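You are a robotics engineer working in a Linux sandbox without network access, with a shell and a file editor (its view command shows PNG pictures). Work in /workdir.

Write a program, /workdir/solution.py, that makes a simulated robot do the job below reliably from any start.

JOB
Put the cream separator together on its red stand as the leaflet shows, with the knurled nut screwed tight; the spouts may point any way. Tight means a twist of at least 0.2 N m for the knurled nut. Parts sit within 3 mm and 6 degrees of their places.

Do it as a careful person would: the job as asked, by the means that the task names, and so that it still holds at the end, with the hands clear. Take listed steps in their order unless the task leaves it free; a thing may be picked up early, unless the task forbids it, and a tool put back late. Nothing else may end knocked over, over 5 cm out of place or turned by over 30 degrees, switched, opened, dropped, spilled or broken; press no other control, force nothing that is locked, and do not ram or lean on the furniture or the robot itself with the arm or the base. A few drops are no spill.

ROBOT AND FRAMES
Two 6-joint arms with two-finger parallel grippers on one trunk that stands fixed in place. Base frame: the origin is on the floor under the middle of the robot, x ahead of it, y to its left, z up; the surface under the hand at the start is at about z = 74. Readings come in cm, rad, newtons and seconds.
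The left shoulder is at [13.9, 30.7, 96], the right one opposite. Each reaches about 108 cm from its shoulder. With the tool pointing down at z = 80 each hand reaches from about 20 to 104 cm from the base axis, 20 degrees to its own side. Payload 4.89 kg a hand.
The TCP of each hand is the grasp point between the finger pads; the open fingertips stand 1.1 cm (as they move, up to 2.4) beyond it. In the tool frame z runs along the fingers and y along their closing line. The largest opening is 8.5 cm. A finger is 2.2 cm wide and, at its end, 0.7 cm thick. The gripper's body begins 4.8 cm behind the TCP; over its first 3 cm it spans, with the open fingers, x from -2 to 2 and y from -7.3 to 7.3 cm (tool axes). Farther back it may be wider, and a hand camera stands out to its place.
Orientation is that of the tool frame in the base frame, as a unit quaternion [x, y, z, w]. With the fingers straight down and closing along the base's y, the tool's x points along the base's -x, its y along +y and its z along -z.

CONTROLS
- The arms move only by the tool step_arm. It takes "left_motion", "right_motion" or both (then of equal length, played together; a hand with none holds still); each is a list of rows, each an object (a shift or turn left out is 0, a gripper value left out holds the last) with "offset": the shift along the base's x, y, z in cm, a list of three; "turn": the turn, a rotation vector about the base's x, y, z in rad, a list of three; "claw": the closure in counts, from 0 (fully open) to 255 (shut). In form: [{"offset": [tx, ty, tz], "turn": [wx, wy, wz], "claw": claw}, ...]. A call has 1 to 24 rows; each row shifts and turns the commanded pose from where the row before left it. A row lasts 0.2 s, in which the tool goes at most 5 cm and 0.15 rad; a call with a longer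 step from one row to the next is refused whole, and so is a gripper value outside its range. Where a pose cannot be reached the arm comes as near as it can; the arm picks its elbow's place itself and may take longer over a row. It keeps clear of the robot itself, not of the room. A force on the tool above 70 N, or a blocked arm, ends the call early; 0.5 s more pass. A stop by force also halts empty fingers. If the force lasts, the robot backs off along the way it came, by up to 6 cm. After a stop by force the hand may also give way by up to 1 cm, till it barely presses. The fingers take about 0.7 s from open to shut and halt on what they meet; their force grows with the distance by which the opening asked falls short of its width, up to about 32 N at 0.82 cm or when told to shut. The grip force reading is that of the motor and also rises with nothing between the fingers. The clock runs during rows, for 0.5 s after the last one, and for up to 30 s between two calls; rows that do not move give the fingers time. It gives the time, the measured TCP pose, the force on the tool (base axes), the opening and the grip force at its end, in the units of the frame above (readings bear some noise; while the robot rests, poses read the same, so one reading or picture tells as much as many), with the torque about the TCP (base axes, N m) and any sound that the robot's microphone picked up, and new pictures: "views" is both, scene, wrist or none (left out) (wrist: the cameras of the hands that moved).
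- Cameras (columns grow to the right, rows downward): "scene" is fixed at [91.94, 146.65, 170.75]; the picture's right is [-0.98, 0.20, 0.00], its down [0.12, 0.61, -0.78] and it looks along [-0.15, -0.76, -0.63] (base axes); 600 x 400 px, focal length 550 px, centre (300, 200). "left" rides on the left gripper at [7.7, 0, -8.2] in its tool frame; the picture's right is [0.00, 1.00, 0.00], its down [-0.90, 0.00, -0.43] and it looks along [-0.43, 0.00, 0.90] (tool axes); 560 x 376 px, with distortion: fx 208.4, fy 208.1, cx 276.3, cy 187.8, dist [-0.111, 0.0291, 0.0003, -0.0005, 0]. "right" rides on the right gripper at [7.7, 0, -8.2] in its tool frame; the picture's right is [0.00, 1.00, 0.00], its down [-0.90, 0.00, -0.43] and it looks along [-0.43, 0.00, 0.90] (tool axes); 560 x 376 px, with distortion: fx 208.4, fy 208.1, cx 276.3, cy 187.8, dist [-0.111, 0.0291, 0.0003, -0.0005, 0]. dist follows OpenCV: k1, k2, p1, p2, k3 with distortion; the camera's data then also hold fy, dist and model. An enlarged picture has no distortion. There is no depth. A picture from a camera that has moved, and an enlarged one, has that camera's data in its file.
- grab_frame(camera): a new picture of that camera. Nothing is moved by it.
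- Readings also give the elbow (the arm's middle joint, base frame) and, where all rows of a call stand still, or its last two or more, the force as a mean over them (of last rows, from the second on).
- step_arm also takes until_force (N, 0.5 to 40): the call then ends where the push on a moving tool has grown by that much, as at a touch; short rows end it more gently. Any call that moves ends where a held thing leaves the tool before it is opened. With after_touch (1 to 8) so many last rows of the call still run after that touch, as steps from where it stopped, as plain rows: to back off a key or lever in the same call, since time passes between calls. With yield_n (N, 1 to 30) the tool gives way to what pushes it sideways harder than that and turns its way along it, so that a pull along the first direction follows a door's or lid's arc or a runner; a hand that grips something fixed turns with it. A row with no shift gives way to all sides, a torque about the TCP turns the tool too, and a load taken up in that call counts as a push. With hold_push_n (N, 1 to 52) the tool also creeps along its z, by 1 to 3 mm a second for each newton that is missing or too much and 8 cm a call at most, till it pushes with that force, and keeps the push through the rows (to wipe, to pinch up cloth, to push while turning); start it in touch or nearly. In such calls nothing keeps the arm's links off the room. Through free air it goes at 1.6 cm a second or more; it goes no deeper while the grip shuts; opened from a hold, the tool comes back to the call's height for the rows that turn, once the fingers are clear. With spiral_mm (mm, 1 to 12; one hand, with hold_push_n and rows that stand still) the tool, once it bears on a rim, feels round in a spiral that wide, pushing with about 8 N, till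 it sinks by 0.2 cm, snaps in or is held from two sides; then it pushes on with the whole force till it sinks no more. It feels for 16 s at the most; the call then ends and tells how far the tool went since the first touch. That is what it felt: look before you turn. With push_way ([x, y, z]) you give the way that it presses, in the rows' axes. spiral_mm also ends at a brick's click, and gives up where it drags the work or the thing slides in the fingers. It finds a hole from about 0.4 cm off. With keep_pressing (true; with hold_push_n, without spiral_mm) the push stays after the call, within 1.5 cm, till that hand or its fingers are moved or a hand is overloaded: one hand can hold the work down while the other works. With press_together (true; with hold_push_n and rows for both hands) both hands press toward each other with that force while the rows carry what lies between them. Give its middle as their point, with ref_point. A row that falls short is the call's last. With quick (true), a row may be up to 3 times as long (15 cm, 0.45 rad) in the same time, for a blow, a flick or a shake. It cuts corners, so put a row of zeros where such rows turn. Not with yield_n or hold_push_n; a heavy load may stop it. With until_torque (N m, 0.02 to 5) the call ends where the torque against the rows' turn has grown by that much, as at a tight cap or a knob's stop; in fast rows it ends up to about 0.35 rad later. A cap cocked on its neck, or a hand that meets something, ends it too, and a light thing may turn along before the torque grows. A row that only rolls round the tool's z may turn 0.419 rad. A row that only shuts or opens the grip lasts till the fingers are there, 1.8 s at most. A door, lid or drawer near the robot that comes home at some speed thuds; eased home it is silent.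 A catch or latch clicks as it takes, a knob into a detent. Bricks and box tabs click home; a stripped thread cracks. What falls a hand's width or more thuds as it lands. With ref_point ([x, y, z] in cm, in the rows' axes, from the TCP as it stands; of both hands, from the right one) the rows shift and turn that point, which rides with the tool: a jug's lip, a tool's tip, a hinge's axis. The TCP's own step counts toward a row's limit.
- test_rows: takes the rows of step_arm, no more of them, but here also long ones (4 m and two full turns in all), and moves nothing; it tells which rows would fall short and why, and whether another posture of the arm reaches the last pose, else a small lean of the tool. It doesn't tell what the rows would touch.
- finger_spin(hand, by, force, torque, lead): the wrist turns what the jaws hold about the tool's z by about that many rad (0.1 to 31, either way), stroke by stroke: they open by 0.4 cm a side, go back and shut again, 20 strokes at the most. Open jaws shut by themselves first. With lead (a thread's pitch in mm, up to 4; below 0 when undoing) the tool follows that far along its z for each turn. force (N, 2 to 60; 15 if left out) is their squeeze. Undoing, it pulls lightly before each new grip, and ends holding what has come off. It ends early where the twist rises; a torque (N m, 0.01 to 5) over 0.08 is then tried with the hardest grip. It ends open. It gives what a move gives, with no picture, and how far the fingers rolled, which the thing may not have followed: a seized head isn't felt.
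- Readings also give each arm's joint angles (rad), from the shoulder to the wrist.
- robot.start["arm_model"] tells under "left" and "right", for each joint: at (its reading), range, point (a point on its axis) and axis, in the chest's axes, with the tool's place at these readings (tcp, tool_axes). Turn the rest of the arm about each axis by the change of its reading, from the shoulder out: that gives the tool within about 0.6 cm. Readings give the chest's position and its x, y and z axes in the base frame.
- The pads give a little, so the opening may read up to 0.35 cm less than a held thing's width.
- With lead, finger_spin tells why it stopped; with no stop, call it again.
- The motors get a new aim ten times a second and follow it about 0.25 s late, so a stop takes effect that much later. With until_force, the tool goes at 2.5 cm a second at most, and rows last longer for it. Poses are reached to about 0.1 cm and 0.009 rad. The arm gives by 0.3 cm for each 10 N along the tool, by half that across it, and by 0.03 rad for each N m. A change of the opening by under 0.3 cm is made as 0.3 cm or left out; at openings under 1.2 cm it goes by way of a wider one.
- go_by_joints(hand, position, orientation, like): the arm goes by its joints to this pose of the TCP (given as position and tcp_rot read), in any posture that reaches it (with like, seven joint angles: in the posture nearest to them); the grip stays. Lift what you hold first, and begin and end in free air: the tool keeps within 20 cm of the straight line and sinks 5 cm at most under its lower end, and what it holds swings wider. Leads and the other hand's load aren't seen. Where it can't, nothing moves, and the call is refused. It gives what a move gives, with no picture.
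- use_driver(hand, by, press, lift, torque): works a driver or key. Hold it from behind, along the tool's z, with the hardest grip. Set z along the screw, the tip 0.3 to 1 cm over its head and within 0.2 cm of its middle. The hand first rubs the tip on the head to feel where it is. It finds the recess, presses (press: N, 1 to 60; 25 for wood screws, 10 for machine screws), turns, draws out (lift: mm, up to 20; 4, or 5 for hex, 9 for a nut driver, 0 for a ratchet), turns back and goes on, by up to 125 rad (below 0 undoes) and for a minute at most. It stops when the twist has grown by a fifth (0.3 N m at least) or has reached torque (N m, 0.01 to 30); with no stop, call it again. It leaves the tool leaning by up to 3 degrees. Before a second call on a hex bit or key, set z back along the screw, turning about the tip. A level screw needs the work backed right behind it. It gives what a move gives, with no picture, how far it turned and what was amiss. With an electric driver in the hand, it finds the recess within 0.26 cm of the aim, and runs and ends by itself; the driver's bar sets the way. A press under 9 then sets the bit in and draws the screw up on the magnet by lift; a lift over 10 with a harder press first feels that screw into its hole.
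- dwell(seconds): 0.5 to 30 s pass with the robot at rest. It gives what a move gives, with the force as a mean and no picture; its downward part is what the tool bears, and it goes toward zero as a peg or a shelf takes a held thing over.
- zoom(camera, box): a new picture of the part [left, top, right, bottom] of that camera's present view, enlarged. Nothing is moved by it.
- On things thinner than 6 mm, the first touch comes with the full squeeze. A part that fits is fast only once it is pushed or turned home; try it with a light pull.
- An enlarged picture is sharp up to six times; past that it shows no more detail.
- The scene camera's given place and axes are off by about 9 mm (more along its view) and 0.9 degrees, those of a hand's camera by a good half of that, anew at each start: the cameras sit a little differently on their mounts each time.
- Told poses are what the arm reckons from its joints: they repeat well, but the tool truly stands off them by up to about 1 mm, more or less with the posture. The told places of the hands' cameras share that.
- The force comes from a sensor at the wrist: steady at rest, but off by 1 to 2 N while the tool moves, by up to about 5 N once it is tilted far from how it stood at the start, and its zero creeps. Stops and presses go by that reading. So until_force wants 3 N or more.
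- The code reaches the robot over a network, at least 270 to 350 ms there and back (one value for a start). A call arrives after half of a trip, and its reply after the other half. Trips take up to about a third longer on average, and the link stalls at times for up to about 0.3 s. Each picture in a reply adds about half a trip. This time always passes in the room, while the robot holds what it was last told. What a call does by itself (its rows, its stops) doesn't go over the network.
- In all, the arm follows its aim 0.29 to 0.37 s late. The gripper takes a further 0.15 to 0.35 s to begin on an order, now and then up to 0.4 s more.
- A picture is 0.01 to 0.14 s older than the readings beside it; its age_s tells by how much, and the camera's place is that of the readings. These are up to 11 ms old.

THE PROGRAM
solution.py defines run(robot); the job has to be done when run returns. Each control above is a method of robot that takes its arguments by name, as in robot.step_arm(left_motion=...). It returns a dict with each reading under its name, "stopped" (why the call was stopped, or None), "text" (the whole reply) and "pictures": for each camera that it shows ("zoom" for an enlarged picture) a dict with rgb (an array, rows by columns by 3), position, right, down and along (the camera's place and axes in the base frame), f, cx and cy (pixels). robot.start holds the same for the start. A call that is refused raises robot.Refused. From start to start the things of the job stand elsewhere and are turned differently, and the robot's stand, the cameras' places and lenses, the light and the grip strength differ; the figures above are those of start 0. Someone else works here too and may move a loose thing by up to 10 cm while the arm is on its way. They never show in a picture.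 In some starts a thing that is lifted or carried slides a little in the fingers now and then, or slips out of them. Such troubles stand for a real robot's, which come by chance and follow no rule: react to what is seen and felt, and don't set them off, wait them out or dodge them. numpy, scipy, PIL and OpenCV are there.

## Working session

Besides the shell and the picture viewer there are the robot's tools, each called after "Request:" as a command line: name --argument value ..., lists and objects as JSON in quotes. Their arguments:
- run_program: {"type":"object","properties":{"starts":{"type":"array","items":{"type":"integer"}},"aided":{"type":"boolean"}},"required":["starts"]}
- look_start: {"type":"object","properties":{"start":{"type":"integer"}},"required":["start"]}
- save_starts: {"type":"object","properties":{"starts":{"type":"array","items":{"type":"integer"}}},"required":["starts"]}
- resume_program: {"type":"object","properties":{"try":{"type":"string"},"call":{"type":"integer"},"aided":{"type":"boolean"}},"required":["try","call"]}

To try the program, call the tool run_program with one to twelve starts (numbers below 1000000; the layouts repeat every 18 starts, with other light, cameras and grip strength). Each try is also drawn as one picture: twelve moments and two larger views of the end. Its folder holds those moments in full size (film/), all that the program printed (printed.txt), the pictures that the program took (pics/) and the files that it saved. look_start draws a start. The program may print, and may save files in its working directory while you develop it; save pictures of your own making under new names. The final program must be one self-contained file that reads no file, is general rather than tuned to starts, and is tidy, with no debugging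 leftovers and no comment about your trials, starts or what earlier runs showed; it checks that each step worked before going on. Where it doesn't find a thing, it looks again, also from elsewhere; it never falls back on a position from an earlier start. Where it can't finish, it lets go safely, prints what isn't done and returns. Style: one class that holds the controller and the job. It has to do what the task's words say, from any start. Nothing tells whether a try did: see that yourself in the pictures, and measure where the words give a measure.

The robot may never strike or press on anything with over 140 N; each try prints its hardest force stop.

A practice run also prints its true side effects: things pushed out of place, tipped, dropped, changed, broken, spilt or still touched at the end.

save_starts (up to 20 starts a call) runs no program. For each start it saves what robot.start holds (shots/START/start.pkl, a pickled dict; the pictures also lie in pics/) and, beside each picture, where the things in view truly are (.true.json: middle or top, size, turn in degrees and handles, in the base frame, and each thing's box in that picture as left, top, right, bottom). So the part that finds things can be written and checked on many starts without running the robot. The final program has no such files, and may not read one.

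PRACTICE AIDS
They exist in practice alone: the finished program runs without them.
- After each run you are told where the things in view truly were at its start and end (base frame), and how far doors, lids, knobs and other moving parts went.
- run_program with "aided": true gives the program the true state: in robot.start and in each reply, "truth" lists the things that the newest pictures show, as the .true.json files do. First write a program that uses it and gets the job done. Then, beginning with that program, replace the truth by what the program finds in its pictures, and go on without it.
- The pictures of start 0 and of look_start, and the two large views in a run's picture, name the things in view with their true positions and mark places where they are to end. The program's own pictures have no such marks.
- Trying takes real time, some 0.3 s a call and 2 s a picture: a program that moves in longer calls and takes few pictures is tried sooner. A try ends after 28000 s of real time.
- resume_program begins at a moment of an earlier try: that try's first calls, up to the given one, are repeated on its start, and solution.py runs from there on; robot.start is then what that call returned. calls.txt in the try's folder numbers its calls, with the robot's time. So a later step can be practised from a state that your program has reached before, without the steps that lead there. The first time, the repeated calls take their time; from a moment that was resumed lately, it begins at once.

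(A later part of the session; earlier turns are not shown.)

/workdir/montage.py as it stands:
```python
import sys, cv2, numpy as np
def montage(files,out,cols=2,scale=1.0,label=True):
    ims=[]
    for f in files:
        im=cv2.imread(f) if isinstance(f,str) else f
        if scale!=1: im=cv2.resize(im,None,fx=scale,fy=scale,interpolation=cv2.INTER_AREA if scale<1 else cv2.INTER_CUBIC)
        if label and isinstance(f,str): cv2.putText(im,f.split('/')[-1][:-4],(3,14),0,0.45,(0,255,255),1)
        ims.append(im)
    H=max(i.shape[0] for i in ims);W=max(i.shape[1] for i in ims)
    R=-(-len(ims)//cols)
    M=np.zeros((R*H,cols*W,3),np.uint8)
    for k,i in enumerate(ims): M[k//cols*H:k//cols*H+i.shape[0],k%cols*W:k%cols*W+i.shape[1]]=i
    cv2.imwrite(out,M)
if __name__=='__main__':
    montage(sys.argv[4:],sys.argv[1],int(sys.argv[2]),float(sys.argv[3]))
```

View /workdir/runs/028_start110/film.png

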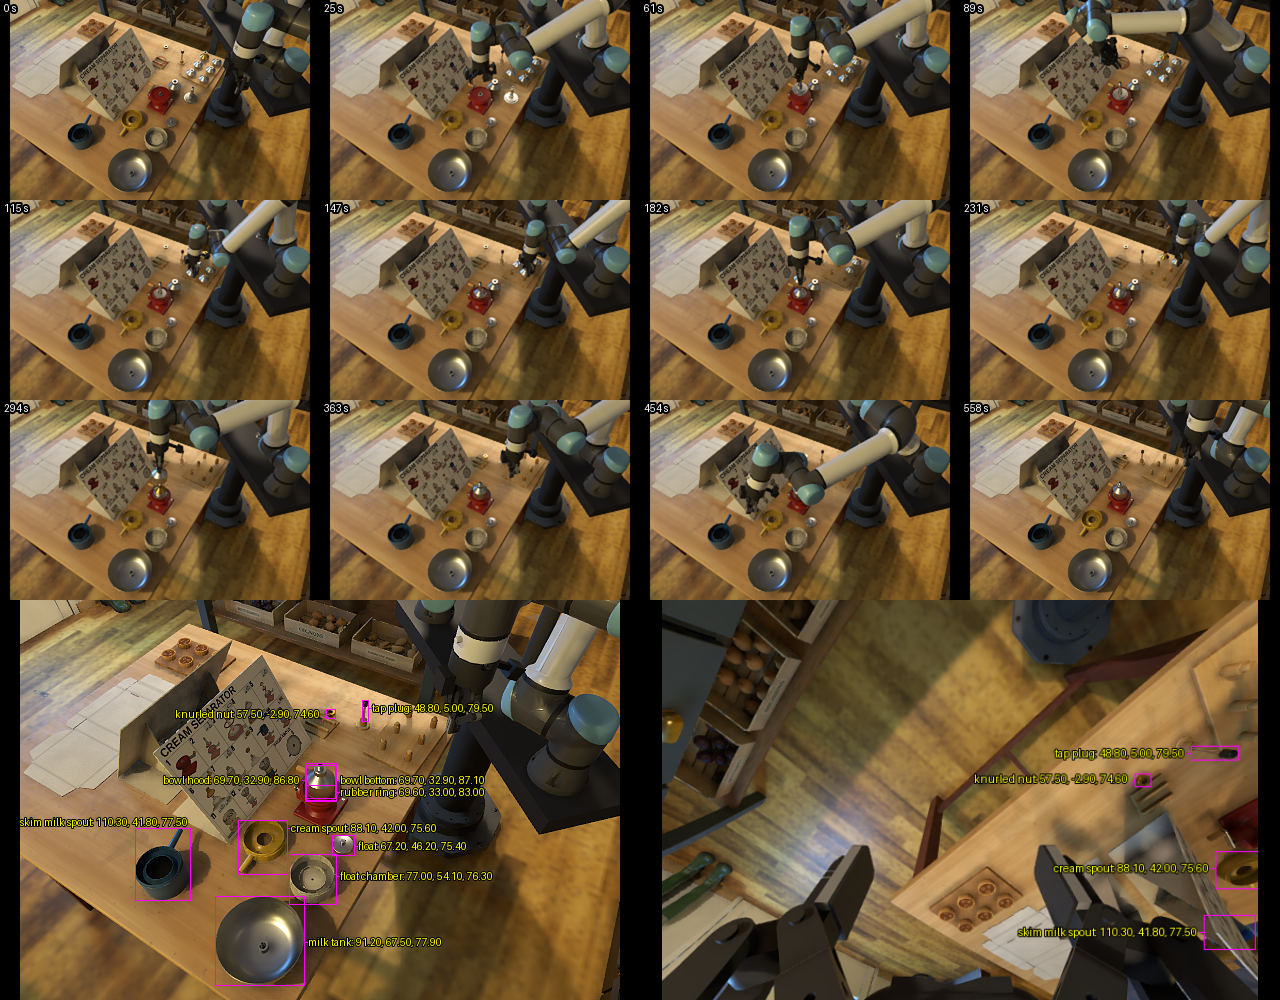

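View /workdir/runs/028_start116/film.png

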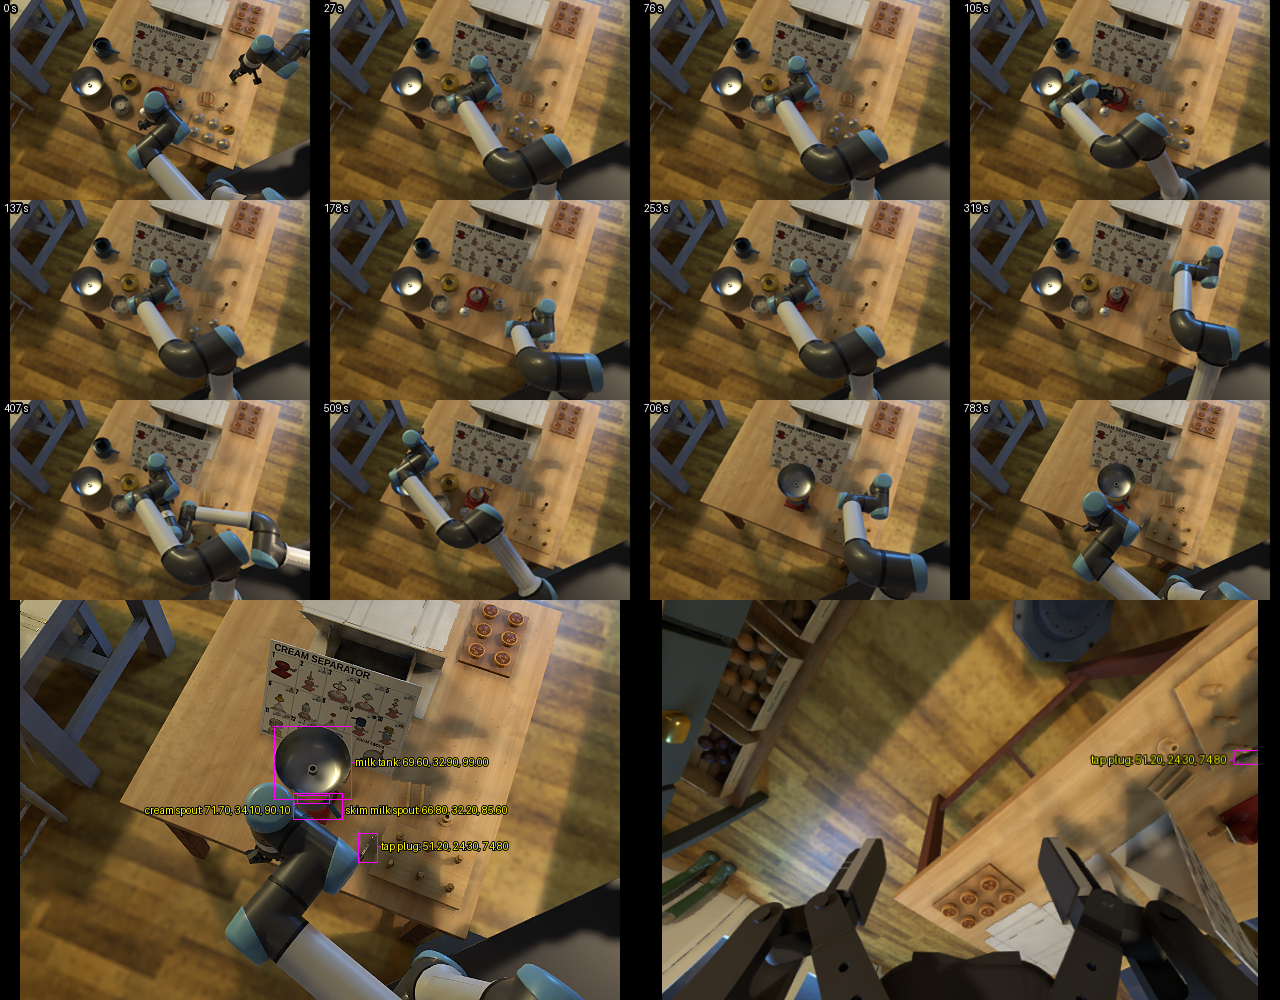

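```bash
cd /workdir && P=runs/028_start110/pics; ls $P/*zoom.png | tail -62 | sed 's/.*\///; s/_zoom.png//' | tr '\n' ' '; echo; Q=runs/028_start116/pics;  ls $Q/*zoom.png | tail -26 | sed 's/.*\///; s/_zoom.png//' | tr '\n' ' '; echo; sed -n '288,332p' runs/028_start116/calls.txt | awk '{printf "%s:%s:%s ", $1,$2,substr($4,1,4)}'; python3 montage.py tmp/a.png 4 .55 $(ls $Q/*zoom.png | tail -20)
```

```text
176 184 188 191 194 197 199 202 206 209 212 215 219 222 225 228 231 234 238 241 244 247 250 253 257 260 263 266 269 272 276 279 282 285 288 291 294 298 301 304 307 310 314 317 320 323 326 329 332 336 339 342 345 348 351 354 358 361 364 367 370 373 
296 298 305 310 312 320 325 327 334 340 342 349 351 359 361 369 372 375 378 382 385 388 391 394 397 400 
288:669.2:step 289:669.5:zoom 290:671.0:step 291:672.1:step 292:675.7:step 293:677.7:step 294:680.0:step 295:680.4:zoom 296:684.1:step 297:684.5:zoom 298:685.9:step 299:689.1:step 300:690.7:step 301:692.3:step 302:697.3:step 303:697.6:grab 304:698.1:zoom 305:700.9:step 306:701.2:zoom 307:702.6:step 308:706.0:step 309:707.7:step 310:709.3:step 311:711.1:step 312:711.5:grab 313:712.0:zoom 314:714.6:step 315:715.0:zoom 316:716.5:step 317:719.8:step 318:721.4:step 319:723.2:step 320:727.9:step 321:730.6:step 322:731.0:grab 323:731.5:zoom 324:733.8:step 325:734.1:grab 326:734.6:zoom 327:738.3:step 328:738.6:grab 329:739.1:zoom 330:742.7:step 331:743.1:grab 332:743.6:zoom 
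```

View /workdir/tmp/a.png

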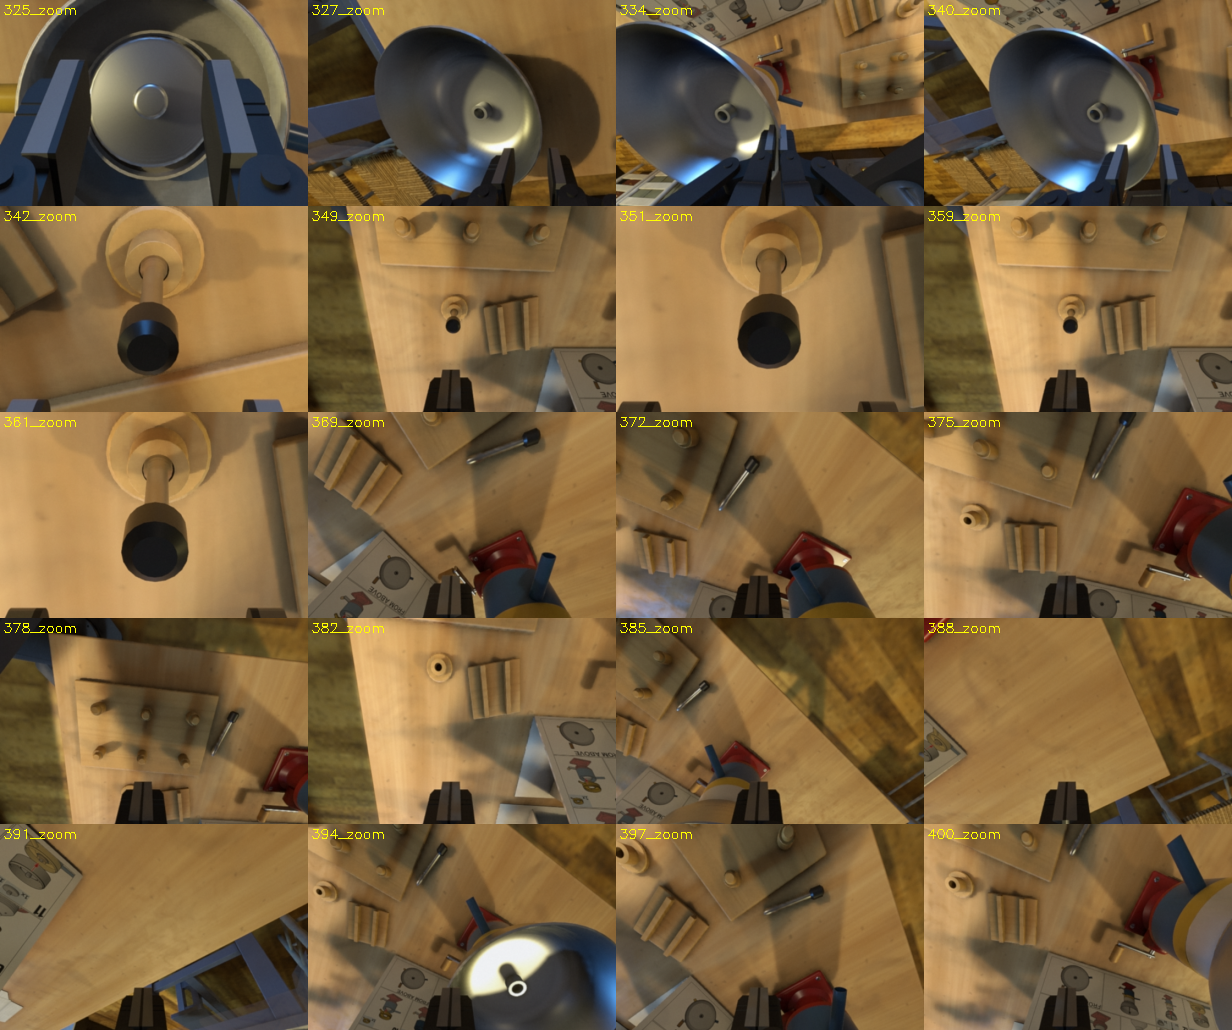

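```bash
cd /workdir && cat build.sh plan.py && wc -l src/* && cat src/a_head.py
```

```text
#!/bin/sh
cd /workdir; cat src/*.py > sep.py
if [ "$1" = final ]; then cp sep.py solution.py; else cat sep.py dev.py > solution.py; fi
python3 -m py_compile solution.py
RESUME = None
SLACKS = {}
def tweak(which, d):
    d.only = ['skim milk spout', 'cream spout', 'float chamber', 'milk tank']
    plain = d.set_down; done = set()
    def probe():
        t = d.held; k = t.kind
        if k in done or extent(k)[0] < 5: return plain()
        done.add(k); over = d.clear_of(t.goal)
        mid = (d.tool() @ t.grip)[:3, 3]; rad = unit(((d.tool() @ t.pinch)[:3, 3] - mid) * (1, 1, 0)); tan = np.cross(UP, rad)
        offs = [(0, 0), (.1, 0), (-.1, 0), (.2, 0), (-.2, 0), (0, .2), (0, -.2), (.3, 0), (-.3, 0)] if k != 'skim milk spout' else [(0, 0), (.2, 0), (-.2, 0)]
        for r, s in offs:
            goal = frame(1.5 * UP + r * rad + s * tan) @ d.plan_seating(np.zeros(1))
            d.play(d.rows_to(goal, pace=.4)); d.play(d.rows_to(goal, pace=.4))
            F0 = np.array(d.state[d.hand + '_wrist_force']); T0 = np.array(d.state[d.hand + '_torque']); grip = t.grip
            d.quiet = True
            hit = d.lower(d.height_left() - PARTS[k]['drop'], 5); left = d.height_left()
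            F = np.array(d.state[d.hand + '_wrist_force']) - F0; T = np.array(d.state[d.hand + '_torque']) - T0
            d.measure_held(); P = d.tool() @ t.grip; d.quiet = False
            d.say('PROBE', k[:9], r, s, 'hit', hit, 'left %.2f' % left, 'F', np.array([F @ rad, F @ tan, F[2]]), 'T', np.array([T @ rad, T @ tan]), 'off', np.array([(P - t.goal)[:3, 3] @ v for v in (rad, tan, UP)]),
                  'tilt', np.degrees([P[:3, 2] @ rad, P[:3, 2] @ tan]).round(1), 'gap', d.gap(), d.true(k, P[:3, 3])[5:])
            d.play(d.rows_by(UP * (1.5 - d.height_left()), 1)); d.quiet = True; d.measure_held(); d.quiet = False
        goal = frame(over) @ d.plan_seating(np.zeros(1)); d.play(d.rows_to(goal, pace=.4)); d.measure_held()
        goal = frame(over) @ d.plan_seating(np.zeros(1)); d.play(d.rows_to(goal, pace=.4)); d.play(d.rows_to(goal, pace=.4))
        return plain()
    d.set_down = probe
  206 src/a_head.py
  433 src/b_vision.py
  363 src/c_motion.py
  575 src/d_job.py
 1577 total
"""Puts the cream separator together on its red stand, in the leaflet's order.

Every part is a body of revolution, so it is found and measured by the circles that it shows
to the hand camera. Lengths are in cm. A frame is a 4 x 4 matrix; a part's frame lies in the
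middle of its foot. A tool pose is (x, y, z, yaw, lean about x, lean about y), with the yaw
unwrapped so that the last wrist joint stays within its range between two poses.
"""
import itertools
from contextlib import suppress
from types import SimpleNamespace

import cv2
import numpy as np
from scipy.ndimage import gaussian_filter1d, minimum_filter1d
from scipy.optimize import least_squares
from scipy.spatial.transform import Rotation
from scipy.special import jv

# outline: the section (radius, height); rims: the circles that show as edges, side_rims: from the side;
# rest, seat: the foot's height over the table while waiting and when fitted;
# drop: how far over its seat it is let go; onto: the part that guides it in;
# holder: (radius, height) of what it waits on, cues: its circles;
# grip: radius of the pinched wall (0: across the middle), lowest and highest point of the
# pads' contact, width held, opening before; pipe: (height, length) of a spout's pipe.
PARTS = {
    'stand': dict(
        outline=[(0, 0), (3.5, 0), (5.6, 7.6), (5.6, 8.1), (5.13, 8.82), (4.69, 8.82), (4.69, 7.85),
                 (1.2, 7.85), (1.2, 8.5), (.48, 8.5), (.48, 10.1), (.3, 10.24), (0, 10.24)],
        rims=[(5.095, 8.79), (4.66, 8.79), (1.19, 8.47)], rest=0),
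    'bowl bottom': dict(
        outline=[(0, 0), (3.9, 0), (3.9, .45), (3.25, .45), (3.1, 1.1), (1.15, 1.1), (1.15, 3), (.8, 3),
                 (.8, 7.95), (.75, 9.3), (0, 9.3)],
        rims=[(3.9, .45), (3.1, 1.1), (.75, 9.3), (.47, 9.3)],
        rest=0, seat=8.5, onto='stand', grip=(0, 6.2, 9.3, 1.6, 4.5)),
    'rubber ring': dict(
        outline=[(3.35, 0), (3.8, 0), (3.8, .3), (3.35, .3)], rims=[(3.8, .3), (3.35, .3)],
        rest=2, seat=8.95, drop=1.15, onto='bowl bottom', holder=(6, 2), grip=(3.575, -.4, .3, .4, 1.8)),
    'skimming disc': dict(
        outline=[(2.55, 0), (2.9, 0), (2.9, .25), (1.15, 2.05), (.85, 2.05), (.85, 1.75)],
        rims=[(2.9, .25), (1.15, 2.05), (.85, 2.05)],
        rest=2.45, seat=9.95, onto='bowl bottom', holder=(1, 5.2), grip=(0, -.6, 1, 5.76, 7.2)),
    'necked disc': dict(
        outline=[(2.55, 0), (2.9, 0), (2.9, .25), (1.15, 2.05), (1.15, 3.6), (.85, 3.6), (.85, 1.75)],
        rims=[(2.9, .25), (1.15, 3.6), (.85, 3.6)],
        rest=2.45, seat=12.45, onto='bowl bottom', holder=(1, 5.2), grip=(0, 2.25, 3.6, 2.3, 4.5)),
    'bowl hood': dict(
        outline=[(0, 0), (3.6, 0), (3.6, 3.7), (1.6, 5.73), (1.6, 7.1), (1.5, 7.2), (0, 7.2)],
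        rims=[(3.6, 3.7), (3.6, 0), (1.5, 7.2), (.85, 7.2)],
        rest=0, seat=9.15, onto='bowl bottom', grip=(0, 5.9, 7.2, 3.17, 5.2)),
    'knurled nut': dict(
        outline=[(0, 0), (1.5, 0), (1.5, 1.1), (1.42, 1.2), (0, 1.2)],
        rims=[(1.42, 1.2), (.82, 1.2), (1.5, 0)],
        rest=0, seat=16.45, onto='bowl bottom', grip=(0, .25, 1.2, 2.95, 5)),
    'skim milk spout': dict(
        outline=[(5.2, 0), (5.55, 0), (5.55, 6.6), (5.45, 6.75), (5.15, 7.08), (4.9, 7.08), (5.1, 4.2),
                 (3.25, 6.06), (3.05, 6.06), (5.2, 3.6)],
        rims=[(5.12, 7.08), (3.25, 6.06), (3.05, 6.06), (5.55, 0)],
        rest=0, seat=8.12, drop=.18, onto='stand', grip=(5.25, 5.75, 7.08, .75, 1.9), pipe=(5.05, 11.45)),
    'cream spout': dict(
        outline=[(5.2, 0), (5.55, 0), (5.55, 2.8), (5.15, 3.24), (4.9, 3.24), (5.1, 1), (1.97, 1.98),
                 (1.97, 1.7), (5.2, .5)],
        rims=[(5.15, 3.24), (1.97, 1.98), (5.55, 0)],
        rest=0, seat=14.5, drop=.1, onto='skim milk spout', grip=(5.3, 1.75, 3.24, .77, 2.2), pipe=(1.2, 10.5)),
    'float chamber': dict(
        outline=[(5.2, 0), (5.6, 0), (5.6, 4), (5.2, 4.65), (4.95, 4.65), (5.1, 1.47), (3.3, 1.47),
                 (3.3, 2.4), (3.1, 2.4), (3.1, 1.47), (0, 1.47), (0, 1.2), (5.2, 1.2)],
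        rims=[(5.2, 4.65), (3.22, 2.4), (.27, 1.47), (5.6, 0)],
        rest=0, seat=17.03, drop=.12, onto='cream spout', grip=(5.3, 2.85, 4.65, .72, 2.2)),
    'float': dict(
        outline=[(0, 0), (2.8, 0), (2.8, 1.1), (2.73, 1.2), (.65, 1.2), (.65, 2.75), (.61, 2.8), (0, 2.8)],
        rims=[(2.73, 1.2), (2.8, 0), (.61, 2.8)],
        rest=0, seat=18.55, onto='float chamber', grip=(0, 1.45, 2.8, 1.3, 3.2)),
    'milk tank': dict(
        outline=[(0, 0), (5.5, 0), (8.3, 4), (9.15, 7.95), (8.85, 7.95), (8, 4), (5.3, .95), (1.12, .95),
                 (1.12, 3), (0, 3)],
        rims=[(9.1, 7.95), (1.12, 3), (.72, 3)],
        rest=0, seat=21.08, drop=.12, onto='float chamber', grip=(8.6, 5.45, 7.95, .45, 2.4), flare=.17),
    'tap plug': dict(
        outline=[(0, 0), (.35, 0), (.55, .55), (.55, 2), (.4, 2.2), (.4, 7.6), (.6, 7.6), (.9, 7.8),
                 (.9, 9.15), (.57, 9.5), (0, 9.5)],
        rims=[(.9, 9.15), (.9, 7.8)], side_rims=[(.57, 9.5), (.6, 7.6)], cues=[(2.2, -.1), (1.2, 2.05)],
        rest=.8, seat=22.3, onto='milk tank', holder=(2.2, 2.9), grip=(0, 7.7, 9.5, 1.8, 4)),
    # The two ends that have to meet closely, each as it sits in the tap plug's frame when that is home.
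    'plug foot': dict(
        outline=[(0, 0), (.35, 0), (.55, .55), (.55, 2), (.4, 2.2), (.4, 4.5), (0, 4.5)], rims=[(.51, .41)]),
    'tube': dict(outline=[(0, 0), (1.12, 0), (1.12, 1.8), (0, 1.8)], rims=[(1.12, 1.8), (.72, 1.8)]),
}
ORDER = (['bowl bottom', 'rubber ring'] + 5 * ['skimming disc'] +
         ['necked disc', 'bowl hood', 'knurled nut', 'skim milk spout', 'cream spout',
          'float chamber', 'float', 'milk tank', 'tap plug'])
# Where a part shows its colour (radius, height), and that colour against the table's as the
# logarithms of red to green, blue to green and brightness.
STEEL = (-.18, .3, .05)
TINTS = {
    'bowl bottom': (2.3, 1.1, STEEL), 'rubber ring': (3.57, .3, (.37, 0, -.4)),
    'skimming disc': (2, 1.2, STEEL), 'necked disc': (2, 1.2, (.08, -.6, -.5)),
    'bowl hood': (2.6, 4.75, STEEL), 'knurled nut': (1.15, 1.2, (0, -.2, -.1)),
    'skim milk spout': (4, 5.4, (-.5, .6, -1.1)), 'cream spout': (3.2, 1.65, (0, -.55, -.2)),
    'float chamber': (2, 1.47, STEEL), 'float': (1.8, 1.2, STEEL),
    'milk tank': (4, 1, STEEL), 'tap plug': (.5, 8.7, (-.05, .1, -1)),
}
LEAFLET = (21, 15.1, 26.5)     # half its width, how far back and how high its top edge is
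DISC_PITCH = .5                # how much higher each skimming disc sits than the last
TIGHT = .35                    # N m on the nut; the job asks for 0.2
SLACK = .22                    # how far from its seat a fitted part may be; the job allows 0.3
TABLE = 74.0                   # first guess of the table's height
DOWN = np.diag([-1., 1., -1.])
UP = np.array([0., 0., 1.])
TURNS = np.arange(24) * np.pi / 12


def combinations(*choices):
    """One row for each way to pick a value from each of these."""
    return np.array(list(itertools.product(*choices)), float)


def spin(vector):
    """Rotation matrices of rotation vectors."""
    vector = np.asarray(vector, float)
    return Rotation.from_rotvec(vector.reshape(-1, 3)).as_matrix().reshape(vector.shape + (3,))


def frame(origin, axes=np.eye(3)):
    origin, axes = np.asarray(origin, float), np.asarray(axes, float)
    result = np.zeros(np.broadcast_shapes(origin.shape[:-1], axes.shape[:-2]) + (4, 4))
    result[..., :3, :3], result[..., :3, 3], result[..., 3, 3] = axes, origin, 1
    return result


def carry(frames, points):
    """Points given in these frames, as seen from outside."""
    return points @ np.swapaxes(frames[..., :3, :3], -1, -2) + frames[..., None, :3, 3]


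def norm(vectors):
    return np.sqrt(np.square(vectors).sum(-1))


def unit(vectors):
    return vectors / (norm(vectors)[..., None] + 1e-9)


def circle(radius, height, angles):
    return np.stack(np.broadcast_arrays(radius * np.cos(angles), radius * np.sin(angles), height), -1)


def swing(axis):
    """Rotation vectors of the shortest turns from straight up to these axes."""
    return unit(np.cross(UP, axis)) * np.arccos(np.clip(axis[..., 2:], -1, 1))


def upright(pose):
    """A frame's axes after the shortest turn that sets it upright."""
    return spin(-swing(pose[:3, 2])) @ pose[:3, :3]


def turned(angles):
    """Frames turned about the upright by these angles."""
    return frame(np.zeros(3), spin(np.asarray(angles)[..., None] * UP))


def tool_frames(poses):
    lean = np.concatenate([poses[..., 4:], np.zeros_like(poses[..., :1])], -1)
    return frame(poses[..., :3], spin(poses[..., 3:4] * UP) @ spin(lean) @ DOWN)


def fingertip(gap):
    """How far the fingertips stand beyond the TCP at this opening."""
    return 5.715 * np.sqrt(1 - (gap / 11.43 - .1028) ** 2) - 3.283


def extent(kind):
    """A part's radius and height."""
    return np.max(PARTS[kind]['outline'], 0)


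def is_wide(kind):
    return extent(kind)[0] > 5


def lowest(kind, pose):
    """The height of a part's lowest point."""
    radii, heights = np.transpose(PARTS[kind]['outline'])
    return pose[2, 3] + np.min(heights * pose[2, 2] - radii * norm(pose[:2, 2]))


class Assembler:
    """Holds the controller and the job."""

    def __init__(self, robot):
        self.robot = robot
        self.state = robot.start
        self.random = np.random.default_rng(0)
        self.hand, self.helper = 'left', 'right'
        self.table = TABLE
        self.mount_error = np.zeros(6)
        self.leaflet = None
        self.stack = []
        self.waiting = []
        self.holders = []
        self.homes = {}
        self.held = None
        self.lost_at = {}
        self.empty_places = []
        self.unreached = []
        self.sections = {kind: self.section(kind) for kind in PARTS}
```

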